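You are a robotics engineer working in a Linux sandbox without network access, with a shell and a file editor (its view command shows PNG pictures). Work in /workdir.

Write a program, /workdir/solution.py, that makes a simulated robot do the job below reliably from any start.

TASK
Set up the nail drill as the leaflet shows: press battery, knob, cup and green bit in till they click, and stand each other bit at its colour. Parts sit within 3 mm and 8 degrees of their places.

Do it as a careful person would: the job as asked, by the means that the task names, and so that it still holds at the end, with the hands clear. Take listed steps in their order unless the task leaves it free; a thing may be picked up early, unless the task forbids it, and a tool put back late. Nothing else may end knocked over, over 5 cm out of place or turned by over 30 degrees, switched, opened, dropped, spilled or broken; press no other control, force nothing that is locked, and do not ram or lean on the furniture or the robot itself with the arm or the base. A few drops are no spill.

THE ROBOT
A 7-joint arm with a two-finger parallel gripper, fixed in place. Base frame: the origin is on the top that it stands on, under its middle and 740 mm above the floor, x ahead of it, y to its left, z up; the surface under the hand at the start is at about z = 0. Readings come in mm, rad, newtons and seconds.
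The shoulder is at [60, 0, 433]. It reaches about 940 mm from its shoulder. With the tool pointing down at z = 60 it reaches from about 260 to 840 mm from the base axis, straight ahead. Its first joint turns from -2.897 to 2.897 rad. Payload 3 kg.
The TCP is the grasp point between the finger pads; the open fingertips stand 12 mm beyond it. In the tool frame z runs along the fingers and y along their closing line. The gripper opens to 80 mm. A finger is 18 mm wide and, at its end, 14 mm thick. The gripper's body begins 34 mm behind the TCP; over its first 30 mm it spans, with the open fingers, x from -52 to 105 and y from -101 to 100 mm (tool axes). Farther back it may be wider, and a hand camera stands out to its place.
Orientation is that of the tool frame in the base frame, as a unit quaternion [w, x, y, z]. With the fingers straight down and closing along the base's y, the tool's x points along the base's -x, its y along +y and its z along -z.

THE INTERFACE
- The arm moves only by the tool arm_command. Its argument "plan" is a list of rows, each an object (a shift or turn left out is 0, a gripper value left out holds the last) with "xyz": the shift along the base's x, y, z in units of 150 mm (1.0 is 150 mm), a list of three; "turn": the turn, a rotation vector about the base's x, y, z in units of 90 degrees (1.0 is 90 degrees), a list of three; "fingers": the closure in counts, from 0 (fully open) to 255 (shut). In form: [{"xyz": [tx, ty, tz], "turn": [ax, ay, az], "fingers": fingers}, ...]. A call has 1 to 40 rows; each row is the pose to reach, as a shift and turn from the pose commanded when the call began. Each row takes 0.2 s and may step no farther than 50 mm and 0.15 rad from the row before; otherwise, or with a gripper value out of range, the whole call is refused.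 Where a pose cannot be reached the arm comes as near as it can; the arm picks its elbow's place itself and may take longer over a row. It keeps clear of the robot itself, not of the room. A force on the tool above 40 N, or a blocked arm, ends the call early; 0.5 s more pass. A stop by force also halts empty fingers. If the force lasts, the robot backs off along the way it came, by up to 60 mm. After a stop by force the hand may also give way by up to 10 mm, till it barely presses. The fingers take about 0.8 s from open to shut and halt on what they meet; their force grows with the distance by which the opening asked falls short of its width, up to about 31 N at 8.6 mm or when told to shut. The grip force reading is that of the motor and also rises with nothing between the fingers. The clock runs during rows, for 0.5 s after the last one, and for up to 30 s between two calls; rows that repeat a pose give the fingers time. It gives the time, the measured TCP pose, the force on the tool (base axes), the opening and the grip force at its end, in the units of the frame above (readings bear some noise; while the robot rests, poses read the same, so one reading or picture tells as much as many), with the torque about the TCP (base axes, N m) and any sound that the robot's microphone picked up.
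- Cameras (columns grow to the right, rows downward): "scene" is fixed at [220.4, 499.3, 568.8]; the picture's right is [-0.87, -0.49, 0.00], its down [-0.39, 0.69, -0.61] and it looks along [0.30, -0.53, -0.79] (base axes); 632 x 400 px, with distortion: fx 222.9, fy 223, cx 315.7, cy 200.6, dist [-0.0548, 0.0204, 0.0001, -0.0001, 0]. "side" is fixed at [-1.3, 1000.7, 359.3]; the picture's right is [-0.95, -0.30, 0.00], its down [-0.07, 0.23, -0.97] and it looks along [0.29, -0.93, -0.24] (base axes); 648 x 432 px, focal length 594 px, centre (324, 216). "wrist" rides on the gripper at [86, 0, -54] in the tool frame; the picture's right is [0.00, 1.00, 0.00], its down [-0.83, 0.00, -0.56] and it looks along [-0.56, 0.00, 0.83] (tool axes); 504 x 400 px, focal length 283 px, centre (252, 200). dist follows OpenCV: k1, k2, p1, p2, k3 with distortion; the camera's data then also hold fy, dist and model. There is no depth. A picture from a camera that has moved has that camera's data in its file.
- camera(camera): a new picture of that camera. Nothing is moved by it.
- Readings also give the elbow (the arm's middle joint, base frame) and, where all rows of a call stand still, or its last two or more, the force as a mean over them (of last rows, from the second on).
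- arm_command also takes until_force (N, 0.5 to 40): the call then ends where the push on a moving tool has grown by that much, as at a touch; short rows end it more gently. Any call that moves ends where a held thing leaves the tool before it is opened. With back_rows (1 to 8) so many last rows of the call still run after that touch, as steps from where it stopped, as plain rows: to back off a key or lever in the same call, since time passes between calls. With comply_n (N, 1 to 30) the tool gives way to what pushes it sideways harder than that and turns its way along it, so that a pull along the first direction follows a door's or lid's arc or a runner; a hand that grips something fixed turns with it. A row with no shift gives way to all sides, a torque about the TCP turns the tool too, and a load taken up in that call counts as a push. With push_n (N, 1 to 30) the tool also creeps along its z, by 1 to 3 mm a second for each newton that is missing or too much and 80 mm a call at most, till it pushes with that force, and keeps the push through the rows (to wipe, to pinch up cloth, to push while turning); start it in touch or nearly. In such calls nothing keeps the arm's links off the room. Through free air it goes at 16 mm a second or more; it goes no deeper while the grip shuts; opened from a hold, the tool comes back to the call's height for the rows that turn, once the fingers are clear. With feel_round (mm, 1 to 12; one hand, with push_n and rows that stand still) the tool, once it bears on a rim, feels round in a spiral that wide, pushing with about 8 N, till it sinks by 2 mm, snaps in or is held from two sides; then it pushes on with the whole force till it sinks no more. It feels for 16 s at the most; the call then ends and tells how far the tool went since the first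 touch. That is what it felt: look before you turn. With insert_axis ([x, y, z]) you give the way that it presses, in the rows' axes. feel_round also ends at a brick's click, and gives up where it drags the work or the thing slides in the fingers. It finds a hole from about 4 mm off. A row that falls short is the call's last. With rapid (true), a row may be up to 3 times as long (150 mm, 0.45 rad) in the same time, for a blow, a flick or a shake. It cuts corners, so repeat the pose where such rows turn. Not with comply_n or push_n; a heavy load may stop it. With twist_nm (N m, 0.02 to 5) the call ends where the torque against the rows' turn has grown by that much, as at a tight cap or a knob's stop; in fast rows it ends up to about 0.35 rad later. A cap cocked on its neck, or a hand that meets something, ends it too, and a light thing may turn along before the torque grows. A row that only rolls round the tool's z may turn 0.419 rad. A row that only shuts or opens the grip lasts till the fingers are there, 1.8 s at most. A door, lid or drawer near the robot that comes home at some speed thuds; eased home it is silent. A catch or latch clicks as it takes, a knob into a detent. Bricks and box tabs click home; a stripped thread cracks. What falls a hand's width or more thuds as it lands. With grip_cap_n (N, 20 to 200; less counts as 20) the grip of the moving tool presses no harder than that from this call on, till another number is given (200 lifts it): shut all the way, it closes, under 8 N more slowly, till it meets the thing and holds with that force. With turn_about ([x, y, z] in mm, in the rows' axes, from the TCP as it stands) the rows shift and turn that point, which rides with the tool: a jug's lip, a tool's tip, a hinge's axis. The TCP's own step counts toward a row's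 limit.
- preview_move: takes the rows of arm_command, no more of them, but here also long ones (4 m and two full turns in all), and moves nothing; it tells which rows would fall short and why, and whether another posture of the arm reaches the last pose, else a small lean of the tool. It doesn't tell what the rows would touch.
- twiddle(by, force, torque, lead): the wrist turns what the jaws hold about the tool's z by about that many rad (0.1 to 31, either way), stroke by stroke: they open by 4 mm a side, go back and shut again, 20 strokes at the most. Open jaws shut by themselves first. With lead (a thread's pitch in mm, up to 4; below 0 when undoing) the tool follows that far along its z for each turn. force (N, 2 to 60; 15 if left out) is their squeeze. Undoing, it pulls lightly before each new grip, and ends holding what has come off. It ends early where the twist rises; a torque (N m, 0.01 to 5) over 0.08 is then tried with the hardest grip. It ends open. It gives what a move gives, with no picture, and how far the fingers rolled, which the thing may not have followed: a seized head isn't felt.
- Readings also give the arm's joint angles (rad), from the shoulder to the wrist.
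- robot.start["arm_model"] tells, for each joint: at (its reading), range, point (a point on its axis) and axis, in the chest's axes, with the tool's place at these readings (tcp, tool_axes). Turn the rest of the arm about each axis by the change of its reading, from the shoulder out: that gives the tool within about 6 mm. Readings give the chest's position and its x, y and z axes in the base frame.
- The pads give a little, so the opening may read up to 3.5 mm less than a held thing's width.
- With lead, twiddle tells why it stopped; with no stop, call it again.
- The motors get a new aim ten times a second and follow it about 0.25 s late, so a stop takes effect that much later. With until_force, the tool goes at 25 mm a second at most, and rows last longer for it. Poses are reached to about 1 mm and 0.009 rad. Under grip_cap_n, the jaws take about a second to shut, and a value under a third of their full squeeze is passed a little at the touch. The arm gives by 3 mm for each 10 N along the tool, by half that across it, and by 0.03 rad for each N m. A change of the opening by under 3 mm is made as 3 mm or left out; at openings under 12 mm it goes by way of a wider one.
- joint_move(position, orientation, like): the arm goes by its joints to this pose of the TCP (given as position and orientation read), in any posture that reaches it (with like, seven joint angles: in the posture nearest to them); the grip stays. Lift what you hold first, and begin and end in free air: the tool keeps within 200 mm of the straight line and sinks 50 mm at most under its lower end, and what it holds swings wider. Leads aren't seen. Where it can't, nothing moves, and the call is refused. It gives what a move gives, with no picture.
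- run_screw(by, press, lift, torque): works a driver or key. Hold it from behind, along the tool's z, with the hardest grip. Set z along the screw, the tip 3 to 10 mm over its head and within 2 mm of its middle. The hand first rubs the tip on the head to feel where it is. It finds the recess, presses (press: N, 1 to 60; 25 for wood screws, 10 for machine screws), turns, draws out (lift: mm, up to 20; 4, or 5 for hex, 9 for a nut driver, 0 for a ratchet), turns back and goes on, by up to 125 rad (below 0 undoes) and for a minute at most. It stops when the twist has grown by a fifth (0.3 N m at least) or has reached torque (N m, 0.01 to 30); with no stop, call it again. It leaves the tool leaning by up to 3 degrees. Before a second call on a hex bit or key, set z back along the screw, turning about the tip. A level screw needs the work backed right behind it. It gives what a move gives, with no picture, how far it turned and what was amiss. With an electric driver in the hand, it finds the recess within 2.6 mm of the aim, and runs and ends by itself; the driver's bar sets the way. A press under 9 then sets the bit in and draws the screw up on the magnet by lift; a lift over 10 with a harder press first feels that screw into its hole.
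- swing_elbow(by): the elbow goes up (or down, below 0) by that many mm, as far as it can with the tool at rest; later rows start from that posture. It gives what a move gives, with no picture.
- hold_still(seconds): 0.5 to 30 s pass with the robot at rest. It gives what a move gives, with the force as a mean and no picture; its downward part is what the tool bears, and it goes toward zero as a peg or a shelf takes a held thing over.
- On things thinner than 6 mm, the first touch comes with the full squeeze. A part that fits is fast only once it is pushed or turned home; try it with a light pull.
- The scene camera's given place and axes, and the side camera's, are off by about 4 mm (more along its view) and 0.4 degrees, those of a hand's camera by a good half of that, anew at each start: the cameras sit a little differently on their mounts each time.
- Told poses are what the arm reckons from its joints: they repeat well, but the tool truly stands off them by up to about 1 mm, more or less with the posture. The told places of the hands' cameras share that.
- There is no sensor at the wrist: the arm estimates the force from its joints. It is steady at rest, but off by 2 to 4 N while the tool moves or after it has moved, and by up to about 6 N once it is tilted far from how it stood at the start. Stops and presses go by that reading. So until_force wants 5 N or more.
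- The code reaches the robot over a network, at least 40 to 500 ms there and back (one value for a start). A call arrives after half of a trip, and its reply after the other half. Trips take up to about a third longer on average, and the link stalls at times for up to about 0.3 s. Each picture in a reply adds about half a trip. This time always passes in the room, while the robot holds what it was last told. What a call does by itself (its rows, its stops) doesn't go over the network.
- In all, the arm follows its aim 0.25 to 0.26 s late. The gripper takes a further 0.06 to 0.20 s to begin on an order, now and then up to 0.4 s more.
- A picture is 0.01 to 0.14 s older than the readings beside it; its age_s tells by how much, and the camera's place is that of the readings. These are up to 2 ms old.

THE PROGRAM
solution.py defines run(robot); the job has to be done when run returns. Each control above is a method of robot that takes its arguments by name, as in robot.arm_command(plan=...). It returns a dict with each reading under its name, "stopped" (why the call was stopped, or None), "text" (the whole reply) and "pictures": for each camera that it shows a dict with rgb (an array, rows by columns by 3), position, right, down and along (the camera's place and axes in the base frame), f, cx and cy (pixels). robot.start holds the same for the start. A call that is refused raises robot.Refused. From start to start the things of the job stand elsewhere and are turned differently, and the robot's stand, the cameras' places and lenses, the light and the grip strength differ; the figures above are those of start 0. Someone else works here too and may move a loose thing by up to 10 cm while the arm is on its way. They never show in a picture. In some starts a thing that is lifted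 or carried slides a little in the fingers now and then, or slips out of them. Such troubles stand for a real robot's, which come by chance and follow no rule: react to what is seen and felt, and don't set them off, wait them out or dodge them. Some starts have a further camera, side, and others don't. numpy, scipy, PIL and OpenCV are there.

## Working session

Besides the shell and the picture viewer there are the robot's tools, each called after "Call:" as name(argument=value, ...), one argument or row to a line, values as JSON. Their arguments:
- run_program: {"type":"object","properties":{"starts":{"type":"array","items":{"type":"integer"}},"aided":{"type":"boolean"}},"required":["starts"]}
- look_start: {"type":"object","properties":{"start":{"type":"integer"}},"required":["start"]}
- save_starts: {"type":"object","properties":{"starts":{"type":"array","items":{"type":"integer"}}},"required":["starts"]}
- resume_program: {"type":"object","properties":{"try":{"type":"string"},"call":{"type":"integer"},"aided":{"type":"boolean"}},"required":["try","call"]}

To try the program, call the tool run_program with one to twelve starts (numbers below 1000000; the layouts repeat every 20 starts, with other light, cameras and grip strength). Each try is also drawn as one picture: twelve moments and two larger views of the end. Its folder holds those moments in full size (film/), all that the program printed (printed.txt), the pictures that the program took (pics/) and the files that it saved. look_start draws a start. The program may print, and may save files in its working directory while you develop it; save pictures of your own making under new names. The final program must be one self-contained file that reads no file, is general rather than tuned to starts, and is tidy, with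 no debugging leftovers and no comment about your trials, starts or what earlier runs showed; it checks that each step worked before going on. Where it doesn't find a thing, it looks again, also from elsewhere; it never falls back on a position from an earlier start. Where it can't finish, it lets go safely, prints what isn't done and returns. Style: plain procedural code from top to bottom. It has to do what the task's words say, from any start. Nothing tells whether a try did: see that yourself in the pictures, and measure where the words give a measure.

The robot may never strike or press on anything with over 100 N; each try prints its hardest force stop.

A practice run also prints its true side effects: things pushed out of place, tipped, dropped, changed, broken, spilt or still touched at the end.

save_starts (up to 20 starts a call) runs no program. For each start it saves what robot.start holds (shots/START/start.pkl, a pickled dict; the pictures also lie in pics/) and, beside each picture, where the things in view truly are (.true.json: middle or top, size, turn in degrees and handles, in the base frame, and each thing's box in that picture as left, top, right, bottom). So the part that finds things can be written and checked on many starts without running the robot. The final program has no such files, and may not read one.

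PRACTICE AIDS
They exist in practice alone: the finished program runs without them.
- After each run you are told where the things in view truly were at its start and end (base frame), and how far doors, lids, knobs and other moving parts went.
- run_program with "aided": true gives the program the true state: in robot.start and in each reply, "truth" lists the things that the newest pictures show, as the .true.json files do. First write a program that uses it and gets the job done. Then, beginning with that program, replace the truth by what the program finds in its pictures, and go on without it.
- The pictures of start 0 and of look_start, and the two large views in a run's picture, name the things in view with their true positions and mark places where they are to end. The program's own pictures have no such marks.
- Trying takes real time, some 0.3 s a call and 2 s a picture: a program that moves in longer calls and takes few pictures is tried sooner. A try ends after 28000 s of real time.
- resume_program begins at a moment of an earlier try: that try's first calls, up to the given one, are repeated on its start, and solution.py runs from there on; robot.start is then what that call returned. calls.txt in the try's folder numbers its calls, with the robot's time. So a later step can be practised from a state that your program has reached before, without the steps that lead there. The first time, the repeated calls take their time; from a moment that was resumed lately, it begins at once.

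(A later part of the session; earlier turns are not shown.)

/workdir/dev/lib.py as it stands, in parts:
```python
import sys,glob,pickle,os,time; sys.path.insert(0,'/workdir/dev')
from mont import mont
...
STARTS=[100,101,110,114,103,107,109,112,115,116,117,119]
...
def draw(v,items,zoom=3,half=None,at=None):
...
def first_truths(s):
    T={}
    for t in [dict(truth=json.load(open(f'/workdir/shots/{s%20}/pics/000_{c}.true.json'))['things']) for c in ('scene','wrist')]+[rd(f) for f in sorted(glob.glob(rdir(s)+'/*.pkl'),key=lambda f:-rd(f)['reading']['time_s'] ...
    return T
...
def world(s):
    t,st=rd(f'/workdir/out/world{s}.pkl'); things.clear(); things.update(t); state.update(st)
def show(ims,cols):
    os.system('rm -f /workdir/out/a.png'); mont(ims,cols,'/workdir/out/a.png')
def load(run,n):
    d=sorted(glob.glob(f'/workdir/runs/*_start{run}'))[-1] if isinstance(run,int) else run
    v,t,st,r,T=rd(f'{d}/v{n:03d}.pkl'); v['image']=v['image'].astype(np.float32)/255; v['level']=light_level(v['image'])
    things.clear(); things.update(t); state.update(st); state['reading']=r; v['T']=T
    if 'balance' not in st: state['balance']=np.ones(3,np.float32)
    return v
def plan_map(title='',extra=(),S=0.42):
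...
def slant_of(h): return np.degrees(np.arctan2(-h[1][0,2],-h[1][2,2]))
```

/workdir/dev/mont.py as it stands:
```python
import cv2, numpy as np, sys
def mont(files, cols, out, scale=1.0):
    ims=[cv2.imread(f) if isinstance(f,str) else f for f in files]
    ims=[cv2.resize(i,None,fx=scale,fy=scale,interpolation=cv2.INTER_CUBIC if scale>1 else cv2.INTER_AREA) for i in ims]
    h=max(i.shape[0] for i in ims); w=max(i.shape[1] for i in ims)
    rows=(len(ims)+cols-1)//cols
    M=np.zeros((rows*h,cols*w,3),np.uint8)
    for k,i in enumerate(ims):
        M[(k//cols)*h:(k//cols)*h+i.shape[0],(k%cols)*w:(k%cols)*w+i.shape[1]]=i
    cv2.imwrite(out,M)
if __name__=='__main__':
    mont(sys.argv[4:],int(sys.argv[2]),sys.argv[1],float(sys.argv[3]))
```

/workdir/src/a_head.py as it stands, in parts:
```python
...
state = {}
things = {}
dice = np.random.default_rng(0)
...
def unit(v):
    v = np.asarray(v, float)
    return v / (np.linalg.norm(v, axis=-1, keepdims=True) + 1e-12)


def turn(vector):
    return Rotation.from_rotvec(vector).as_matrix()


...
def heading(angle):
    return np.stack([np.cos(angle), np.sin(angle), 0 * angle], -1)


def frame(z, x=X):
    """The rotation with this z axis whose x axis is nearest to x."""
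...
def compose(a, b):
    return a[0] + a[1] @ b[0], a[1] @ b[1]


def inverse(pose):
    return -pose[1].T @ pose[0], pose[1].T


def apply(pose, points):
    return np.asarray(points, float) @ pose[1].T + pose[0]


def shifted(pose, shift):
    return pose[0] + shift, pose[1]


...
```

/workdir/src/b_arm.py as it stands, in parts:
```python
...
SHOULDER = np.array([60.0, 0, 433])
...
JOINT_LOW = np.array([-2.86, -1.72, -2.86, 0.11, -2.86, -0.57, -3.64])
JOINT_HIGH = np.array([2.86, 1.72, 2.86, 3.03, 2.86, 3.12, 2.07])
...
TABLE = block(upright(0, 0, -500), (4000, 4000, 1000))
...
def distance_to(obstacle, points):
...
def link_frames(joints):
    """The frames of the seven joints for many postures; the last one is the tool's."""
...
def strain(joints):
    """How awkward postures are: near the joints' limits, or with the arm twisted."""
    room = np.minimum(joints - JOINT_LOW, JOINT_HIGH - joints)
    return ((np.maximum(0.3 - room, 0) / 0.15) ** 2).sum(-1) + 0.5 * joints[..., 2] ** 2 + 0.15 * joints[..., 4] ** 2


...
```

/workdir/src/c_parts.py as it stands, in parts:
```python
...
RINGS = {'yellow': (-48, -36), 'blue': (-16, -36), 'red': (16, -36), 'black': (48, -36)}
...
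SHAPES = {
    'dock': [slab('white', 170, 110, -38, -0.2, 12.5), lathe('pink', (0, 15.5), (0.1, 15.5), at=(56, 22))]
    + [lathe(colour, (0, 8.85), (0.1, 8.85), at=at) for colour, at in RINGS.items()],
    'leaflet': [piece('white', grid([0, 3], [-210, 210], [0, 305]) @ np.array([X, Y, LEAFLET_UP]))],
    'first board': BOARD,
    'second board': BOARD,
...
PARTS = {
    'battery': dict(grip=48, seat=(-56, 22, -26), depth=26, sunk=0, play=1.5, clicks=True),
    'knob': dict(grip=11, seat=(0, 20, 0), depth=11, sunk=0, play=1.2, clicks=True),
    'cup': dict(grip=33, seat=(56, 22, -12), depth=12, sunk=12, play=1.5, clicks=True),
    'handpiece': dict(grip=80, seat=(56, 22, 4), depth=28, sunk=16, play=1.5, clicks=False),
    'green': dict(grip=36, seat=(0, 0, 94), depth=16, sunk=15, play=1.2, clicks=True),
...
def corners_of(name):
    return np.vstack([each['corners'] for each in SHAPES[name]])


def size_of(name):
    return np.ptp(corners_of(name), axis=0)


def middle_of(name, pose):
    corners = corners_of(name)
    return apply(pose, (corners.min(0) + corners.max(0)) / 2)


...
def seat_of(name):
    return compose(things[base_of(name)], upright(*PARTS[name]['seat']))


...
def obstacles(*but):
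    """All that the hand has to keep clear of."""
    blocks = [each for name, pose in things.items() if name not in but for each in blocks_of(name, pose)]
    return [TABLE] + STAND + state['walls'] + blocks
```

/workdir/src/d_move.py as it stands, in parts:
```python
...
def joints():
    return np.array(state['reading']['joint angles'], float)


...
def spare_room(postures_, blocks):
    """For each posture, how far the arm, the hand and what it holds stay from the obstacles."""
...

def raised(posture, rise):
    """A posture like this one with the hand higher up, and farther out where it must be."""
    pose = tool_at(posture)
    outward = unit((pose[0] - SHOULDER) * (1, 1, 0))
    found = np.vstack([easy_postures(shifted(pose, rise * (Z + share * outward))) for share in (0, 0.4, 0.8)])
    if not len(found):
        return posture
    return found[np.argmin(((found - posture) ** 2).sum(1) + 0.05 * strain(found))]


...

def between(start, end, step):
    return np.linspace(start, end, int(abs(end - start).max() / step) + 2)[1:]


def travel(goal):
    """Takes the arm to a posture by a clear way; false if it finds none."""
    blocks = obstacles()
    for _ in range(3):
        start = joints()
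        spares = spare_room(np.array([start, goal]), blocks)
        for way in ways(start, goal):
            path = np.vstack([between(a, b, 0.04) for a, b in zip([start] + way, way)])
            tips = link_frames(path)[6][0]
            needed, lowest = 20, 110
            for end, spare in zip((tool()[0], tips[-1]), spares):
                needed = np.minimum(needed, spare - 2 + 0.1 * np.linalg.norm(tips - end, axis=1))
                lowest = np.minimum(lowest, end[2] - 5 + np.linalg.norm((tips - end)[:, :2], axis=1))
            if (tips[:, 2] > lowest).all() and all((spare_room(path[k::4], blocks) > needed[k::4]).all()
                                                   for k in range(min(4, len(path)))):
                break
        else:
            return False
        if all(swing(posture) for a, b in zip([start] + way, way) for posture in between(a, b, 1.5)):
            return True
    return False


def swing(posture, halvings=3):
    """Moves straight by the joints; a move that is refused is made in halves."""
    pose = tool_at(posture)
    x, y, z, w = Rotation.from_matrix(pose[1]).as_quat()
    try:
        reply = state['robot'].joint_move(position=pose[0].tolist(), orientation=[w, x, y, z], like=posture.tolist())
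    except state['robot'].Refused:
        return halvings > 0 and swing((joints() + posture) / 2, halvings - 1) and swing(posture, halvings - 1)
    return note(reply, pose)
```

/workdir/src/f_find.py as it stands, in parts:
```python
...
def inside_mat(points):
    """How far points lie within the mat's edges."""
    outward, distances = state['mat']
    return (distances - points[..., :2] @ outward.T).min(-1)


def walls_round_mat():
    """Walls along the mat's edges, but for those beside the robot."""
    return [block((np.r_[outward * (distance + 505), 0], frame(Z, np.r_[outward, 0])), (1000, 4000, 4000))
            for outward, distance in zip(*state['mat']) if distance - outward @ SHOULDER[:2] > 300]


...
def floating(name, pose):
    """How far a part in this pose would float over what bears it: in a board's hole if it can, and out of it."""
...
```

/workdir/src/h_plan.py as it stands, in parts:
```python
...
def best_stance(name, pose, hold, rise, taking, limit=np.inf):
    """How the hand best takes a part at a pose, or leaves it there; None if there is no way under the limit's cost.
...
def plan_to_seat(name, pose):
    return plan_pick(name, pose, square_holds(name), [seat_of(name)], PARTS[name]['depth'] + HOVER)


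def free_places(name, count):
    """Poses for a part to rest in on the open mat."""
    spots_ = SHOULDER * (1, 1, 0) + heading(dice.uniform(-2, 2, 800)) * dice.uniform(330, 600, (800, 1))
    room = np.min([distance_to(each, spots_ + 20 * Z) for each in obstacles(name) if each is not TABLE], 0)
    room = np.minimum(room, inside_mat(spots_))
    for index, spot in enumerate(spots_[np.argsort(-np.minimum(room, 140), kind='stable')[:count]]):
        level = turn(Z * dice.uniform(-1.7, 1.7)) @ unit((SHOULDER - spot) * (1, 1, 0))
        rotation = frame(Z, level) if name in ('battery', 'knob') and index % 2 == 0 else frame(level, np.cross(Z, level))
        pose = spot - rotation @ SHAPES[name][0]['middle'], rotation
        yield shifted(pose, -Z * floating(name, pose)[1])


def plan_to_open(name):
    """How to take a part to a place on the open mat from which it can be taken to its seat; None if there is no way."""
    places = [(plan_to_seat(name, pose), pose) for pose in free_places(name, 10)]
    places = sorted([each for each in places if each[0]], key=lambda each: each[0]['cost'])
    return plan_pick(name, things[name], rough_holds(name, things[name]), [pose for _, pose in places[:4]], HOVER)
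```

```bash
cd /workdir; cat src/e_see.py src/f_find.py
```

```text
# ---------------------------------------------------------------- seeing

# Hue, its leeway, and the saturations at which the colour begins to count and counts in full.
HUES = {'red': (358, 10, 0.38, 0.55), 'pink': (346, 24, 0.15, 0.26), 'orange': (22, 10, 0.38, 0.5),
        'yellow': (51, 12, 0.42, 0.6), 'green': (135, 30, 0.3, 0.5), 'blue': (232, 22, 0.25, 0.45),
        'wood': (43, 17, 0.12, 0.2)}


def ramp(value, none, full):
    return np.clip((value - none) / (full - none), 0, 1)


def light_level(image):
    """For each pixel, how bright the brighter things around it are."""
    value = cv2.medianBlur(image.max(2), 5)
    return cv2.GaussianBlur(cv2.dilate(value, np.ones((35, 35))), (0, 0), 10) + 0.01


def snapshot():
    """A picture of the hand's camera, with what is needed to measure in it."""
    picture = state['robot'].camera(camera='wrist')['pictures']['wrist']
    image = np.asarray(picture['rgb'], np.float32) / 255
    axes = Rotation.from_matrix(np.array([picture['right'], picture['down'], picture['along']]).T).as_matrix()
    return dict(image=image, level=light_level(image), told=(np.array(picture['position'], float), axes),
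                focal=picture['f'], centre=np.array([picture['cx'], picture['cy']]) - 0.5, gap=gap(),
                held={state['held']: compose(tool(), state['hold'])} if state['held'] else {})


def eye_of(view):
    return compose(view['told'], state['mount'])


def project(view, points):
    local = apply(inverse(eye_of(view)), points)
    return view['focal'] * local[..., :2] / np.maximum(local[..., 2:], 1) + view['centre']


def rays(view, pixels):
    local = (np.asarray(pixels, float) - view['centre']) / view['focal']
    return unit(np.concatenate([local, np.ones_like(local[..., :1])], -1)) @ eye_of(view)[1].T


def in_picture(view, pixels, border=3):
    return ((pixels > border) & (pixels < np.array(view['image'].shape[1::-1]) - 1 - border)).all(-1)


def sample(image, pixels):
    return cv2.remap(image, pixels.astype(np.float32), None, cv2.INTER_LINEAR, borderMode=cv2.BORDER_REPLICATE)


def likeness(colour, rgb, level):
    """How much, from 0 to 1, the pixels of an image look like a colour."""
    rgb = rgb * state['balance'] + np.float32(0.004)
    hue, saturation, value = cv2.split(cv2.cvtColor(rgb, cv2.COLOR_RGB2HSV))
    if colour in HUES:
        middle, leeway, none, full = HUES[colour]
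        like = ramp(abs((hue - middle + 180) % 360 - 180), 1.3 * leeway, 0.7 * leeway) * ramp(saturation, none, full)
        if colour in ('wood', 'pink'):
            like *= np.maximum(ramp(saturation, 0.58, 0.46), ramp(abs(hue - 330), 20, 14))
        return like * ramp(value, 0.04, 0.08)
    if colour == 'black':
        return ramp(value / level, 0.68, 0.45) * ramp(saturation, 0.55, 0.4)
    green = np.log(rgb[..., 1] ** 2 / (rgb[..., 0] * rgb[..., 2]))
    if colour == 'mat':
        return ramp(green, 0.09, 0.15) * ramp(abs(hue - 150), 85, 65) * ramp(saturation, 0.4, 0.3)
    return ramp(green, 0.18, 0.11) * ramp(saturation, 0.22, 0.14) * ramp(value / level, 0.25, 0.4)


def picture_likeness(view, colour):
    return likeness(colour, cv2.GaussianBlur(view['image'], (0, 0), 0.8), view['level'])


FINGER = [piece('black', grid([-9, 9], [0, 14], [-5, TIP])),
          piece('metal', np.vstack([grid([-9, 9], [9, 14], [-2, TIP]), grid([-11, 11], [17, 28], [-24])])),
          piece('metal', np.vstack([grid([-11, 11], [17, 28], [-24]), grid([-12, 12], [0, 30], [-34])]))]
PLATE = piece('black', grid([-173, 173], [-173, 173], [-15, 15]))


def solids(view, *but):
    """What may stand in a view's way: (pose, piece, margin)."""
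    hand = compose(eye_of(view), inverse(CAMERA))
    found = [(compose(hand, (Y * side * view['gap'] / 2, np.diag([side, side, 1.0]))), each, 0.7)
             for side in (1, -1) for each in FINGER]
    found.append((STAND[0][:2], PLATE, 3))
    return found + [(pose, each, 1 if name in PARTS else -1.2)
                    for name, pose in {**things, **view['held']}.items() if name not in but for each in SHAPES[name]]


def hidden(view, points, solids_):
    """Which points the camera cannot see because of these solids."""
    eye, blocked = eye_of(view)[0], np.zeros(len(points), bool)
    directions = unit(points - eye)
    for pose, each, margin in solids_:
        middle = apply(pose, each['middle']) - eye
        aside = (middle @ middle) - np.maximum(directions @ middle, 0) ** 2
        near = np.flatnonzero(~blocked & (aside < (each['radius'] + 3) ** 2))
        if len(near):
            normals = each['planes'][:, :3] @ pose[1].T
            outside = normals @ (eye - pose[0]) + each['planes'][:, 3] - margin
            closing = (eye - points[near]) @ normals.T + 1e-9
            share = outside / closing
            enters = np.where(closing > 0, share, 0).max(1)
            blocked[near] = (enters < np.where(closing < 0, share, 1).min(1)) & (enters < 0.999)
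    return blocked


def outline(name, pose, view, others):
    """The visible outline of a thing: for each piece its colour, points, their pixels and outward normals."""
    found = []
    for each in SHAPES[name]:
        corners = apply(pose, each['corners'])
        if (apply(inverse(eye_of(view)), corners)[:, 2] < 10).any():
            continue
        pixels = project(view, corners)
        hull = cv2.convexHull(pixels.astype(np.float32), returnPoints=False)[:, 0]
        hull = np.r_[hull, hull[0]]
        sides = np.diff(pixels[hull], axis=0)
        along = np.r_[0, np.cumsum(np.linalg.norm(sides, axis=1))]
        marks = np.arange(0.5, along[-1], max(2, along[-1] / 160))
        points = np.stack([np.interp(marks, along, corners[hull, k]) for k in range(3)], 1)
        normals = unit(sides[np.searchsorted(along, marks) - 1, ::-1] * (1, -1))
        pixels = project(view, points)
        around = others + [(pose, other, -0.05) for other in SHAPES[name] if other is not each]
        alike = [solid for solid in around if solid[1]['colour'] == each['colour']]
        keep = in_picture(view, pixels) & (points[:, 2] > -3) & ~hidden(view, points, around)
        keep &= ~hidden(view, eye_of(view)[0] + 3000 * rays(view, pixels + 2 * normals), alike)
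        if keep.any():
            found.append((each['colour'], points[keep], pixels[keep], normals[keep]))
    return found


def nearest_edges(view, colour, pixels, normals, reach):
    """How far along each normal a colour ends in the picture, and how clearly (0 to 1)."""
    steps = np.arange(-reach - 4.5, reach + 2.6, 0.5)
    line = pixels[:, None] + normals[:, None] * steps[:, None]
    rgb = sum(sample(view['image'], line + side * (normals[:, None, ::-1] * (1, -1))) for side in (-1, 0, 1)) / 3
    change = np.linalg.norm(rgb[:, 4:] - rgb[:, :-4], axis=2)
    before, here, after = change[:, 6:-4], change[:, 7:-3], change[:, 8:-2]
    clearness = ramp(here / (rgb[:, 9:-5].mean(2) + 0.1), 0.05, 0.3) * (here >= np.maximum(before, after))
    if colour in ('metal', 'hollow'):
        clearness *= 0.6
    else:
        like = likeness(colour, rgb, sample(view['level'], pixels[:, None]))
        clearness *= np.maximum(like[:, 5:-9], 0.8 * like[:, :-14]) * (1 - 0.8 * like[:, 13:-1])
    preference = clearness * here ** 0.3 * np.exp(-0.5 * (steps[9:-5] / reach) ** 2)
    best = np.arange(len(pixels)), preference.argmax(1)
    nudge = (after[best] - before[best]) / (4 * here[best] - 2 * before[best] - 2 * after[best] + 1e-6)
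    return steps[9:-5][best[1]] + 0.5 * np.clip(nudge, -0.5, 0.5), clearness[best]


def measure(name, pose, view, others, reach):
    """Compares a thing's outline with a picture.

    Gives rows of: the point (3), the pixels gained per mm that it moves (3), the pixels that are missing,
    how clear the edge is and the weight that the row deserves among its likes.
    """
    rows = [np.zeros((0, 9))]
    for colour, points, pixels, normals in outline(name, pose, view, others):
        missing, clearness = nearest_edges(view, colour, pixels, normals, reach)
        slant = -(normals * (pixels - view['centre'])).sum(1)
        depth = apply(inverse(eye_of(view)), points)[:, 2:]
        gain = np.c_[normals * view['focal'], slant] @ eye_of(view)[1].T / depth
        rows.append(np.c_[points, gain, missing, clearness, (normals @ normals.T > 0.9).sum(1) ** -0.6])
    return np.vstack(rows)


def firmness(rows, missing, reach):
    """The weights of measured rows in a fit, with little say for those that disagree."""
    return rows[:, 7] * rows[:, 8] / (1 + (missing / (0.25 * reach)) ** 2) / (0.2 * reach) ** 2


def support(rows):
    """For each measured row, how well the picture bears the outline out."""
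    return rows[:, 7] * np.exp(-0.5 * (rows[:, 6] / 1.2) ** 2)


def fit(name, pose, views, leeway, reaches=(6, 4, 2.5, 2, 2), axes=np.eye(3), pivot=None):
    """Lays a thing's shape over its outline in some views.

    leeway: how far it may shift (mm) and turn (degrees) along and about the axes. Gives the pose and its rows.
    """
    pivot = SHAPES[name][0]['middle'] if pivot is None else pivot
    stiffness = np.diag(np.r_[leeway[:3], np.radians(leeway[3:]), 0.3] ** -2.0)
    others = [solids(view, name) for view in views]
    start, change = pose, np.zeros(7)
    for reach in reaches:
        rows = np.vstack([measure(name, pose, view, around, reach) for view, around in zip(views, others)])
        levers = np.cross(rows[:, :3] - apply(pose, pivot), rows[:, 3:6])
        slopes = np.c_[rows[:, 3:6] @ axes, levers @ axes, np.ones(len(rows))]
        wanted = rows[:, 6] + slopes[:, :6] @ change[:6]
        for ease in (3, 1.5, 1):
            weighted = slopes.T * firmness(rows, (wanted - slopes @ change) / ease, reach)
            change = np.linalg.solve(weighted @ slopes + stiffness, weighted @ wanted)
        rotation = turn(axes @ change[3:6]) @ start[1]
        pose = apply(start, pivot) + axes @ change[:3] - rotation @ pivot, rotation
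    rows[:, 6] = wanted - slopes @ change
    return pose, rows


def calibrate(views):
    """Finds how the camera truly sits on the hand, and the dock's pose with it, from views of the dock."""
    stiffness = np.diag(np.array([2, 2, 4, 0.004, 0.004, 0.004, 20, 20, 0.5, 0.2]) ** -2.0)
    start, change, state['mount'] = things['dock'], np.zeros(10), upright(0, 0, 0)
    for reach in (9, 7, 5, 3, 2, 2):
        rows, slopes = [], []
        for view in views:
            own = measure('dock', things['dock'], view, solids(view, 'dock'), reach)
            own = own[own[:, 2] > things['dock'][0][2] - 1]
            (eye, axes), points, gain = eye_of(view), own[:, :3], own[:, 3:6]
            rows.append(own)
            slopes.append(np.c_[-gain @ axes, np.cross(eye - points, gain) @ axes,
                                gain, np.cross(points - things['dock'][0], gain)[:, 2]])
        rows, slopes = np.vstack(rows), np.vstack(slopes)
        wanted = rows[:, 6] + slopes @ change
        for ease in (3, 1.5, 1):
            weighted = slopes.T * firmness(rows, (wanted - slopes @ change) / ease, reach) / 4
            change = np.linalg.solve(weighted @ slopes + stiffness, weighted @ wanted)
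        state['mount'] = change[:3], turn(change[3:6])
        things['dock'] = start[0] + change[6:9], turn(Z * change[9]) @ start[1]


# ---------------------------------------------------------------- finding things in pictures

CELL = 4.0
PLAN_X, PLAN_Y = np.arange(-500, 1000, CELL), np.arange(-900, 1000, CELL)


def around(length, width):
    points = grid(np.linspace(-1, 1, 5), np.linspace(-1, 1, 7))
    return points[abs(points).max(1) == 1] * (length / 2, width / 2)


# What tells the large things from above: the height of their origin, then (colour, height, places, weight).
BOARD_MARKS = 20, [('wood', 20, around(152, 222), 1), ('wood', 20, around(80, 110), 0.5), ('mat', 0, around(200, 270), 1)]
MARKS = {
    'leaflet': (0, [('mat', 0, grid([-14], np.linspace(-200, 200, 11)), 1), ('mat', 0, grid([0], [-228, 228]), 1.5)]
                + [('white', z, grid([z * 0.577], np.linspace(-200, 200, 9)), 1) for z in (12, 80, 160)]),
    'dock': (40, [('white', 40, around(150, 96), 0.4), ('mat', 0, around(220, 160), 0.3), ('pink', 40, [(56, 22)], 4)]
             + [(colour, 40, [at], 4) for colour, at in RINGS.items()]),
    'first board': BOARD_MARKS,
    'second board': BOARD_MARKS}


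def balance_colours(views):
    """Sets the white balance by the pale green mat."""
    logs = np.log(np.vstack([cv2.blur(view['image'], (5, 5))[::4, ::4].reshape(-1, 3) for view in views]) + 0.004)
    tints = (logs - logs[:, 1:2])[(abs(logs[:, 0] - logs[:, 2]) < 0.25) & (logs[:, 1] > -1.5)]
    green = -tints.sum(1)
    mat = np.median(tints[green > np.percentile(green, 70)], 0)
    for _ in range(8):
        mat = tints[np.linalg.norm(tints - mat, axis=1) < 0.04].mean(0)
    state['balance'] = (np.exp(-mat) * (0.87, 1, 0.93)).astype(np.float32)


def uncovered(view, solids_):
    """A mask of the pixels that show none of these solids."""
    mask = np.ones(view['image'].shape[:2], np.float32)
    for pose, each, _ in solids_:
        corners = apply(pose, each['corners'])
        if (apply(inverse(eye_of(view)), corners)[:, 2] > 10).any():
            cv2.fillConvexPoly(mask, cv2.convexHull(np.clip(project(view, corners), -2e4, 2e4).astype(np.int32)), 0)
    return cv2.erode(mask, np.ones((5, 5)))


def from_above(views, colour, height):
    """A map of a level: from 1 where the views show this colour to -1 where they show another; 0 where unseen."""
    points = grid(PLAN_X, PLAN_Y, [height]).reshape(len(PLAN_X), -1, 3)
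    total, count = 0, 0.01
    for view in views:
        pixels = np.clip(project(view, points), -9, 9999)
        seen = in_picture(view, pixels) * sample(uncovered(view, solids(view, *things)), pixels)
        total, count = total + seen * (2 * sample(picture_likeness(view, colour), pixels) - 1), count + seen
    return (total / count).astype(np.float32)


def mat_edges(views):
    """The edges of as much of the mat as the views show: their outward directions and distances."""
    mat = cv2.erode((from_above(views, 'mat', 0) > 0.6).astype(np.uint8), np.ones((7, 7)))
    _, labels, stats, _ = cv2.connectedComponentsWithStats(mat)
    cells = np.argwhere((mat > 0) & (stats[labels, cv2.CC_STAT_AREA] > 300))
    if len(cells) < 3:
        raise Failed('the mat was not found')
    corners = cv2.convexHull((cells * CELL + (PLAN_X[0], PLAN_Y[0])).astype(np.float32))
    edges = ConvexHull(cv2.approxPolyDP(corners, 12, True)[:, 0]).equations
    return edges[:, :2], -edges[:, 2]


def inside_mat(points):
    """How far points lie within the mat's edges."""
    outward, distances = state['mat']
    return (distances - points[..., :2] @ outward.T).min(-1)


def walls_round_mat():
    """Walls along the mat's edges, but for those beside the robot."""
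    return [block((np.r_[outward * (distance + 505), 0], frame(Z, np.r_[outward, 0])), (1000, 4000, 4000))
            for outward, distance in zip(*state['mat']) if distance - outward @ SHOULDER[:2] > 300]


def merit(rows):
    """How strongly pictures speak for a pose: borne out outline counts for it, the rest against it."""
    return (support(rows) - 0.22).sum()


def is_there(rows):
    return len(rows) > 12 and support(rows).mean() > 0.3


def search_large(name, views):
    """The likeliest pose of the leaflet, the dock or a board."""
    height, marks = MARKS[name]
    maps = [cv2.GaussianBlur(cv2.dilate(from_above(views, colour, z), np.ones((3 if len(places) == 1 else 1,) * 2)),
                             (0, 0), 0.7) for colour, z, places, _ in marks]
    cells = grid(PLAN_X, PLAN_Y, [10])
    taken = inside_mat(cells) < 45
    for other in list(MARKS)[:list(MARKS).index(name)]:
        taken |= distance_to(blocks_of(other, things[other])[0], cells) < 45
    best = -np.inf, None
    for yaw in np.arange(0, 2 * np.pi, 0.06):
        score = -1000 * taken.reshape(maps[0].shape).astype(np.float32)
        for level, (_, _, places, weight) in zip(maps, marks):
            for shift in np.rint(np.asarray(places) @ turn(Z * yaw)[:2, :2].T / CELL).astype(int):
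                score += weight * np.roll(level, -shift, (0, 1))
        if score.max() > best[0]:
            i, j = np.unravel_index(score.argmax(), score.shape)
            best = score.max(), upright(PLAN_X[i], PLAN_Y[j], height, yaw)
    return fit(name, best[1], views, (10, 10, 0.3, 0.01, 0.01, 4), (10, 8, 6, 4, 2, 2))[0]


def spots(name, views, count):
    """Places where the views agree on a patch of the part's colour and size."""
    main = SHAPES[name][0]
    responses, points = [], []
    for view in views:
        others = solids(view, name)
        alike = [solid for solid in others if solid[1]['colour'] == main['colour'] and solid[1] is not PLATE]
        alike += [(things['leaflet'], SHAPES['leaflet'][0], 0)] * ('leaflet' in things) + others[:2 * len(FINGER)]
        like = picture_likeness(view, main['colour']) * uncovered(view, alike)
        size = view['focal'] * np.sort(np.ptp(main['corners'], axis=0))[1] / eye_of(view)[0][2]
        response = cv2.GaussianBlur(like, (0, 0), 0.3 * size) - cv2.GaussianBlur(like, (0, 0), size)
        responses.append(response)
        peaks = np.argwhere((response == cv2.dilate(response, np.ones((int(size) | 1,) * 2))) & (response > 0.08))
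        for peak in peaks[np.argsort(-response[tuple(peaks.T)])[:25]]:
            eye, ray = eye_of(view)[0], rays(view, peak[::-1])
            if ray[2] < -0.3:
                points.append(eye + np.outer((np.arange(4, 90, 3.0) - eye[2]) / ray[2], ray))
    if not points:
        return []
    points = np.vstack(points)
    points = points[inside_mat(points) > -30]
    total, seen_by = np.zeros(len(points)), np.zeros(len(points))
    for view, response in zip(views, responses if len(points) else []):
        pixels = np.clip(project(view, points), -9, 9999)
        seen = in_picture(view, pixels) & ~hidden(view, points, solids(view, name))
        total, seen_by = total + seen * sample(response, pixels[None])[0], seen_by + seen
    scores = total / (seen_by + 0.7) - 0.0005 * abs(points[:, 2] - 35)
    found = []
    while len(found) < count and len(points) and scores.max() > 0.04:
        found.append(points[scores.argmax()])
        scores[np.linalg.norm((points - found[-1]) * (1, 1, 0.4), axis=1) < main['radius'] * 1.2] = 0
    return found


def attitudes(name):
    """The ways that a part may stand or lie."""
    headings = heading(np.arange(12) * np.pi / 6)
    if name == 'battery':
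        return [frame(z, x) for level in headings[:6] for z, x in ((Z, level), (level, Z), (level, np.cross(Z, level)))]
    leaning = [frame(level + Z * rise) for rise in (-0.5, 1) for level in headings[::2]]
    return [np.eye(3), frame(-Z)] + [frame(level) for level in headings] + leaning


def ground_under(points):
    """The height of the mat, the board or the dock that lies under each point."""
    ground = 0
    for name in ('dock', 'first board', 'second board'):
        if name in things:
            over = (abs(apply(inverse(things[name]), points)[..., :2]) < size_of(name)[:2] / 2).all(-1)
            ground = np.maximum(ground, things[name][0][2] * over)
    return ground


def floating(name, pose):
    """How far a part in this pose would float over what bears it: in a board's hole if it can, and out of it."""
    corners = apply(pose, corners_of(name))
    ground = ground_under(corners)
    height = (corners[:, 2] - ground).min()
    in_hole = pose[1][2, 2] > 0.95 and 0 < ground.min() < 30
    return np.array([height + PARTS[name]['sunk'] * in_hole, height])


def search_part(name, views, count=9, guesses=()):
    """The poses of a part that the views speak for, the likeliest first, each with its merit."""
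    def worth(found):
        return merit(found[1]) / (1 + (abs(floating(name, found[0])).min() / (0.03 * distance)) ** 2)

    main, candidates = SHAPES[name][0], []
    groups = [[(spot - rotation @ main['middle'], rotation) for rotation in attitudes(name)]
              for spot in spots(name, views, count)]
    groups = [[shifted(pose, -Z * floating(name, pose)[0]) for pose in group] for group in groups]
    for group in [[guess] for guess in guesses] + groups:
        spot = apply(group[0], main['middle'])
        near = [view for view in views if in_picture(view, project(view, spot))]
        if not near:
            continue
        distance = np.mean([np.linalg.norm(eye_of(view)[0] - spot) for view in near])
        coarse = np.clip((1600 + 60 * main['radius']) / distance, 5, 18)
        tried = [fit(name, pose, near, (8, 8, 3, 10, 10, 15), (coarse, 0.6 * coarse)) for pose in group]
        tried = [fit(name, pose, near, (5, 5, 5, 15, 15, 15), (6, 4, 2, 2)) for pose, _ in sorted(tried, key=worth)[-6:]]
        best = max(tried, key=worth)
        if is_there(best[1]) and abs(floating(name, best[0])).min() < 0.04 * distance:
            candidates.append((worth(best) * support(best[1]).mean(), best[0]))
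            if candidates[-1][0] > 30 and len(group) > 1:
                break
    return sorted(candidates, key=lambda each: -each[0])
```

```bash
cd /workdir; cat dev/sub.py; cat dev/t9.py; ls out/world*; cat > /tmp/e1.py <<'E'
import sys; sys.path.insert(0,'/workdir/dev')
s=open('/workdir/src/d_move.py').read()
a=s.index('def raised('); b=s.index('def swing(')
s=s[:a]+'''def between(start, end, step):
    return np.linspace(start, end, int(abs(end - start).max() / step) + 2)[1:]


def is_clear(start, end, room):
    """Whether the straight way by the joints stays high and off all things, but near the ends of the whole journey."""
    blocks, margin, ends = room
    path = between(start, end, 0.03)
    tips = link_frames(path)[6][0]
    needed, lowest = margin, 110
    for tip, spare in ends:
        needed = np.minimum(needed, spare - 2 + margin / 200 * np.linalg.norm(tips - tip, axis=1))
        lowest = np.minimum(lowest, tip[2] - 5 + np.linalg.norm((tips - tip)[:, :2], axis=1))
    return (tips[:, 2] > lowest).all() and all((spare_room(path[k::4], blocks) > needed[k::4]).all()
                                               for k in range(min(4, len(path))))


def climb(posture, room):
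    """Postures that lead up from one by short clear steps, each to where there is most room."""
    found = [posture]
    for count in range(12):
        steps = found[-1] + dice.normal(0, 0.04 + 0.015 * count, (150, 7))
        steps = np.clip(steps, JOINT_LOW + 0.06, JOINT_HIGH - 0.06)
        heights = np.minimum(link_frames(steps)[6][0][:, 2], 380)
        ranks = np.argsort(3 * strain(steps) - 2 * spare_room(steps, room[0]) - heights)
        found.append(next((step for step in steps[ranks[:12]] if is_clear(found[-1], step, room)), found[-1]))
    return found


def find_way(start, goal, margin):
    """Postures between which the arm goes straight from one posture to another; None if it finds no way."""
    blocks, ends = obstacles(), np.array([start, goal])
    room = blocks, margin, list(zip(link_frames(ends)[6][0], spare_room(ends, blocks)))
    if is_clear(start, goal, room):
        return [start, goal]
    up, down = climb(start, room), climb(goal, room)[::-1]
    for spread in np.linspace(0, 1, 80):
        middle = (up[-1] + down[0]) / 2
        middle += (np.array([middle[0] + middle[2], -0.3, 0, 2.5, 0, 1, middle[6]]) - middle) * dice.uniform(0, spread)
        middle = np.clip(middle + dice.normal(0, 0.3 * spread, 7), JOINT_LOW + 0.1, JOINT_HIGH - 0.1)
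        if is_clear(up[-1], middle, room) and is_clear(middle, down[0], room):
            way, rest = [start], up[1:] + [middle] + down
            while rest:
                last = next((k for k in range(len(rest) - 1, 0, -1) if is_clear(way[-1], rest[k], room)), 0)
                way, rest = way + [rest[last]], rest[last + 1:]
            return way
    return None


def travel(goal):
    """Takes the arm to a posture by a clear way; false if it finds none."""
    for margin in (20, 20, 12, 8):
        way = find_way(joints(), goal, margin)
        if way and all(swing(posture) for a, b in zip(way, way[1:]) for posture in between(a, b, 1.5)):
            return True
    return False


'''+s[b:]
open('/workdir/src/d_move.py','w').write(s)
E
python /tmp/e1.py; cat > dev/t14.py <<'E'
from lib import *
for run,n,names in ((245,88,['yellow','red','blue']),(234,119,['blue']),(245,80,['H']),(234,103,['H']),(221,105,['blue'])):
    v=load(run,n)
    for name in names:
      for sh in (0,3,5):
        state['shyness']=sh
        if name=='H': plan=best_stance(state['held'],seat_of(state['held']),state['hold'],40,False)
        elif things[name][1][2,2]>.9: plan=plan_to_seat(name,things[name])
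        else:
            if sh: continue
            plan=plan_to_open(name)
        if not plan: print(run,name,'noplan'); continue
        if name!='H': state['reading']['finger_gap']=plan['opening']
        out=[]
        t=time.time()
        for k in range(4):
            w=find_way(joints(),plan['posture'],20); out.append(w and (len(w)-1,round(sum(abs(a-b).max() for a,b in zip(w,w[1:])),1)))
        print(run,name,out,round((time.time()-t)/4,1),abs(joints()-plan['posture']).max().round(1))
E
cd dev; python t14.py
```

```text
def sub(p,*pairs):
    s=open(p).read()
    for a,b in zip(pairs[::2],pairs[1::2]):
        assert s.count(a)==1,(p,a,s.count(a))
        s=s.replace(a,b)
    open(p,'w').write(s)
def between(p,a,b,new):
    s=open(p).read(); i=s.index(a); j=s.index(b,i) if b else len(s); open(p,'w').write(s[:i]+new+s[j:])
exec(open('/workdir/dev/lib.py').read())
state.update(shyness=0,seated=[])
def rough(n):
    t0=time.time(); p=plan_to_open(n)
    if not p: return None,f"{n[:4]} NOROUGH {time.time()-t0:.0f}s"
    h=compose(inverse(p['stance']),things[n]); things[n]=p['goal']
    return p,f"{n[:4]} MOVE b{slant_of(h):.0f} sk{np.degrees(np.arcsin(h[1][1,2])):.0f} o{p['opening']:.0f} c{p['cost']:.1f} {time.time()-t0:.0f}s"
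for s in [int(a) for a in sys.argv[1:]] or STARTS+[202,205]:
    world(s); state['walls']=walls_round_mat(); out=[]
    if s<200:
        T=first_truths(s)
        for n in PARTS:
            if n not in things or np.linalg.norm(middle_of(n,things[n])-T[n]['centre'])>60: things[n]=T[n]['pose']
    for n in RINGS:
        if things[n][1][2,2]<.95: out.append(rough(n)[1])
    for n in PARTS:
        if n not in things: continue
        t0=time.time(); p=plan_to_seat(n,things[n])
        if not p:
            q,o=rough(n); out.append(o); p=q and plan_to_seat(n,things[n])
        if p: out.append(f"{n[:4]} b{slant_of(compose(inverse(p['stance']),things[n])):.0f} c{p['cost']:.0f}")
        else: out.append(n+' NONE')
        things[n]=seat_of(n)
    print(s,' | '.join(out),flush=True)
out/world100.pkl
out/world101.pkl
out/world103.pkl
out/world107.pkl
out/world109.pkl
out/world110.pkl
out/world112.pkl
out/world114.pkl
out/world115.pkl
out/world116.pkl
out/world117.pkl
out/world119.pkl
out/world202.pkl
out/world205.pkl
245 yellow [(3, np.float64(1.4)), (3, np.float64(1.4)), (3, np.float64(1.4)), (3, np.float64(1.5))] 1.7 1.2
245 yellow [(3, np.float64(0.8)), (3, np.float64(0.8)), (3, np.float64(0.9)), (3, np.float64(0.9))] 1.9 0.7
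245 yellow [(3, np.float64(0.8)), (3, np.float64(0.8)), (3, np.float64(0.8)), (3, np.float64(0.8))] 1.9 0.7
245 red [(2, np.float64(3.3)), (3, np.float64(3.4)), (2, np.float64(3.4)), (3, np.float64(3.7))] 2.2 3.2
245 red [(3, np.float64(3.7)), (2, np.float64(3.5)), (2, np.float64(3.4)), (3, np.float64(3.5))] 3.4 3.4
245 red [(3, np.float64(3.4)), (3, np.float64(3.2)), (3, np.float64(3.4)), (3, np.float64(3.3))] 2.2 3.1
245 blue [(3, np.float64(3.4)), (3, np.float64(3.7)), (3, np.float64(3.4)), (3, np.float64(3.4))] 2.4 3.2
245 blue [(3, np.float64(3.0)), (4, np.float64(3.1)), (3, np.float64(3.2)), (3, np.float64(3.0))] 2.7 2.8
245 blue [(3, np.float64(2.9)), (3, np.float64(3.1)), (3, np.float64(3.1)), (3, np.float64(3.3))] 2.1 2.8
234 blue [(3, np.float64(6.0)), (3, np.float64(5.8)), (2, np.float64(5.8)), (3, np.float64(5.8))] 1.8 5.0
245 H [(4, np.float64(6.6)), (4, np.float64(4.1)), (4, np.float64(3.9)), (4, np.float64(4.7))] 2.3 3.6
245 H [(4, np.float64(4.3)), (4, np.float64(4.6)), (2, np.float64(3.9)), (4, np.float64(4.3))] 3.7 3.6
245 H [(4, np.float64(4.4)), (4, np.float64(4.7)), (4, np.float64(5.0)), (4, np.float64(4.1))] 2.3 3.6
234 H [(2, np.float64(2.0)), (2, np.float64(1.5)), (2, np.float64(1.6)), (2, np.float64(1.7))] 1.6 1.4
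234 H [(2, np.float64(1.6)), (2, np.float64(1.7)), (2, np.float64(1.9)), (2, np.float64(1.6))] 1.5 1.4
234 H [(2, np.float64(1.6)), (2, np.float64(1.6)), (2, np.float64(1.6)), (2, np.float64(1.8))] 1.8 1.4
221 blue noplan
```

```bash
cd /workdir; cat > /tmp/e2.py <<'E'
import sys; sys.path.insert(0,'/workdir/dev')
from sub import *
between('/workdir/src/h_plan.py','def free_places(',None,'''def plan_ahead(name, pose):
    """The plan to take a part from a pose to its seat, once the parts before it are in theirs."""
    known = dict(things)
    for other in list(PARTS)[:list(PARTS).index(name)]:
        if other not in RINGS:
            things[other] = seat_of(other)
    plan = plan_to_seat(name, pose)
    things.clear()
    things.update(known)
    return plan


def lying(name, level):
    """The rotation that a part comes to rest in on its side, heading this way."""
    corners = corners_of(name) - Z * 0.63 * size_of(name)[2]
    rotations = [frame(level + Z * rise, np.cross(Z, level)) for rise in np.linspace(-0.25, 0.25, 21)]
    return max(rotations, key=lambda rotation: (corners @ rotation[2]).min())


def free_places(name, count):
    """Poses for a part to rest in on the open mat."""
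    spots_ = SHOULDER * (1, 1, 0) + heading(dice.uniform(-2, 2, 800)) * dice.uniform(330, 600, (800, 1))
    room = np.min([distance_to(each, spots_ + 20 * Z) for each in obstacles(name) if each is not TABLE], 0)
    room = np.minimum(room, inside_mat(spots_))
    for index, spot in enumerate(spots_[np.argsort(-np.minimum(room, 140), kind='stable')[:count]]):
        level = turn(Z * dice.uniform(-1.7, 1.7)) @ unit((SHOULDER - spot) * (1, 1, 0))
        rotation = frame(Z, level) if name in ('battery', 'knob') and index % 2 == 0 else lying(name, level)
        pose = spot - rotation @ SHAPES[name][0]['middle'], rotation
        yield shifted(pose, -Z * floating(name, pose)[1])


def good_places(name):
    """Some places on the open mat from which a part can be taken to its seat, the best first."""
    places = [(plan_ahead(name, pose), pose) for pose in free_places(name, 12)]
    return [pose for _, pose in sorted([each for each in places if each[0]], key=lambda each: each[0]['cost'])]
''')
E
python /tmp/e2.py; cat > dev/t15.py <<'E'
from lib import *
state.update(shyness=0,seated=[])
for s in [int(a) for a in sys.argv[1:]] or STARTS+[202,205]:
    world(s); state['walls']=walls_round_mat(); out=[]
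    if s<200:
        T=first_truths(s)
        for n in PARTS:
            if n not in things or np.linalg.norm(middle_of(n,things[n])-T[n]['centre'])>60: things[n]=T[n]['pose']
    for n in ('blue','black','green'):
        t=time.time(); r=[]
        for pose in free_places(n,6):
            p=plan_ahead(n,pose)
            if p: r.append((round(p['cost']),round(slant_of(compose(inverse(p['stance']),pose)))))
        out.append(f"{n} {sorted(r)[:3]} {len(r)} {time.time()-t:.0f}s")
    d=things['dock']; print(s,d[0][:2].round(),round(np.degrees(np.arctan2(d[1][1,0],d[1][0,0]))),' | '.join(out),flush=True)
E
cd dev; (python t15.py 100 101 110 114 103 107 109 > /tmp/o1 &  python t15.py 112 115 116 117 119 202 205 > /tmp/o2; wait); cat /tmp/o1 /tmp/o2
```

```text
100 [328. 165.] 162 blue [(11, 53), (12, 53), (13, -75)] 5 16s | black [(8, 37), (8, 37), (8, 45)] 6 11s | green [(7, 45), (8, 53), (8, 75)] 6 7s
101 [370. -43.] 145 blue [(10, 53), (10, 53), (11, 53)] 5 15s | black [(8, 37), (8, 37), (8, 37)] 6 14s | green [(7, 45), (7, 45), (8, 45)] 6 7s
110 [367. -91.] 177 blue [(11, 53), (13, -75), (14, -75)] 6 19s | black [(8, 37), (8, 37), (8, 37)] 6 14s | green [(6, 45), (6, 45), (7, 45)] 6 6s
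114 [399.   2.] 156 blue [(11, 53), (11, 53), (14, -75)] 5 17s | black [(8, 37), (8, 37), (9, 52)] 6 13s | green [(7, 45), (7, 53), (7, 53)] 6 7s
103 [335. 217.] 8 blue [(11, 53), (17, -68)] 2 18s | black [(8, 37), (9, 52), (10, 52)] 6 17s | green [(6, 45), (6, 45), (7, 45)] 6 5s
107 [290. 168.] -68 blue [] 0 16s | black [(9, 37), (13, 45), (14, -60)] 6 16s | green [(6, 45), (7, 45), (7, 53)] 6 7s
109 [384. -48.] -52 blue [(13, 53), (13, 53), (13, 53)] 5 19s | black [(8, 37), (8, 37), (8, 37)] 6 12s | green [(6, 45), (7, 45), (7, 45)] 6 6s
112 [430. -20.] 109 blue [(13, -75), (14, -75), (14, -75)] 3 20s | black [(8, 37), (8, 37), (9, 52)] 6 12s | green [(7, 45), (7, 53), (7, 53)] 6 6s
115 [257. 128.] 10 blue [(18, -68), (18, -68), (18, -68)] 5 20s | black [(8, 37), (8, 37), (8, 37)] 6 13s | green [(6, 45), (6, 45), (6, 45)] 6 5s
116 [265. 104.] 163 blue [(16, -68), (17, -68), (18, -68)] 5 19s | black [(8, 37), (8, 37), (9, 45)] 6 13s | green [(7, 45), (8, 45), (8, 53)] 6 7s
117 [354. 197.] -76 blue [(11, 53)] 1 18s | black [(9, 37), (9, 37), (10, 52)] 6 15s | green [(6, 45), (7, 45), (7, 45)] 6 6s
119 [ 260. -196.] -35 blue [(10, 53), (11, 53), (11, 53)] 5 15s | black [(8, 37), (8, 37), (8, 37)] 6 13s | green [(6, 45), (6, 45), (6, 45)] 6 5s
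202 [311. 194.] 148 blue [(11, 53), (11, 53), (11, 53)] 6 16s | black [(8, 45), (8, 45), (8, 45)] 6 13s | green [(7, 45), (7, 45), (7, 53)] 6 5s
205 [314. 204.] -43 blue [(12, 53), (12, 53), (19, -68)] 4 16s | black [(8, 37), (8, 37), (8, 37)] 6 14s | green [(6, 45), (6, 45), (7, 45)] 6 5s
```

```bash
cd /workdir; cat > dev/t16.py <<'E'
from lib import *
ims=[]
def crop(title):
    im=plan_map(title,S=1.0); c=apply(things['blue'] if things['blue'][1][2,2]<.9 else things['black'],Z*30)
    x,y=int(850-c[1]),int(900-c[0]); im=im[y-150:y+150,x-170:x+170].copy(); cv2.putText(im,title,(4,20),0,.7,(0,0,200),2); return im
for s in (101,114,117,110,119,107,109,116,202):
    world(s)
    if s<200:
        T=first_truths(s)
        for n in PARTS:
            if n not in things or np.linalg.norm(middle_of(n,things[n])-T[n]['centre'])>60: things[n]=T[n]['pose']
    ims.append(crop(str(s)))
load(221,37); ims.append(crop('221'))
load(228,30); ims.append(crop('228'))
load(234,29); ims.append(crop('234'))
show(ims,4)
E
cd dev; python t16.py && echo ok
```

```text
ok
```

View /workdir/out/a.png

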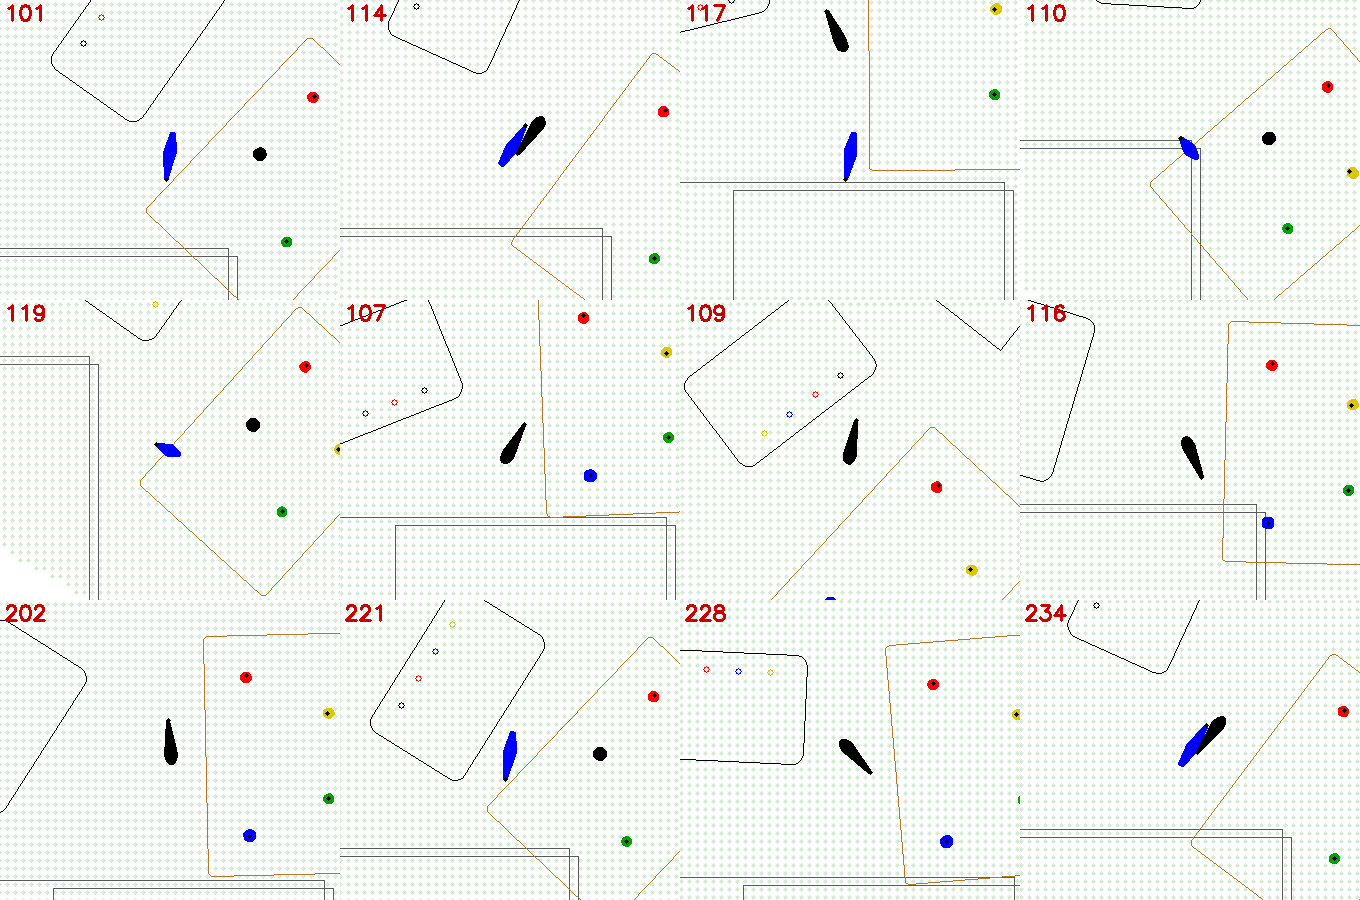

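```bash
cd /workdir; python - <<'E'
import sys; sys.path.insert(0,'dev')
from lib import *
for s in (100,101,202,116):
    world(s)
    for b in ('first board','second board'):
        print(s,b,[(n,apply(inverse(things[b]),things[n][0]).round().tolist()) for n in PARTS if n in things and abs(apply(inverse(things[b]),things[n][0])[:2]).max()<125])
E
```

```text
100 first board [('green', [-40.0, 46.0, -15.0]), ('black', [40.0, -1.0, -16.0]), ('red', [40.0, -79.0, -15.0]), ('blue', [40.0, 81.0, -15.0]), ('yellow', [-40.0, -39.0, -16.0])]
100 second board [('battery', [37.0, 66.0, -1.0]), ('knob', [-41.0, 36.0, -0.0]), ('handpiece', [-36.0, -59.0, -16.0])]
101 first board [('green', [40.0, -45.0, -15.0]), ('black', [-39.0, 1.0, -15.0]), ('red', [-40.0, 80.0, -15.0]), ('blue', [-90.0, -83.0, -9.0]), ('yellow', [41.0, 40.0, -15.0])]
101 second board [('battery', [-35.0, -60.0, -1.0]), ('knob', [40.0, -34.0, 0.0]), ('cup', [-40.0, 55.0, -13.0]), ('handpiece', [35.0, 60.0, -16.0])]
202 first board [('green', [-37.0, 45.0, -15.0]), ('black', [122.0, -37.0, -19.0]), ('red', [43.0, -80.0, -15.0]), ('blue', [43.0, 80.0, -15.0]), ('yellow', [-37.0, -40.0, -15.0])]
202 second board [('knob', [-1.0, 20.0, -1.0]), ('cup', [-42.0, 52.0, -12.0]), ('handpiece', [33.0, 58.0, -16.0])]
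116 first board [('green', [40.0, -45.0, -15.0]), ('black', [-107.0, -37.0, -18.0]), ('red', [-40.0, 79.0, -15.0]), ('yellow', [40.0, 40.0, -15.0])]
116 second board [('battery', [34.0, 60.0, -0.0]), ('knob', [-41.0, 35.0, -1.0]), ('cup', [40.0, -54.0, -13.0]), ('handpiece', [-36.0, -59.0, -16.0])]
```

```bash
cd /workdir; python - <<'E'
import sys; sys.path.insert(0,'dev')
from lib import *
ims=[]
for n in (31,32,33,34):
    v=load(221,n); ims.append(draw(v,[],1))
v=load(234,120); ims.append(draw(v,[],1))
v=load(234,51); ims.append(draw(v,[],1))
show(ims,3)
E
```

```text
(no output)
```

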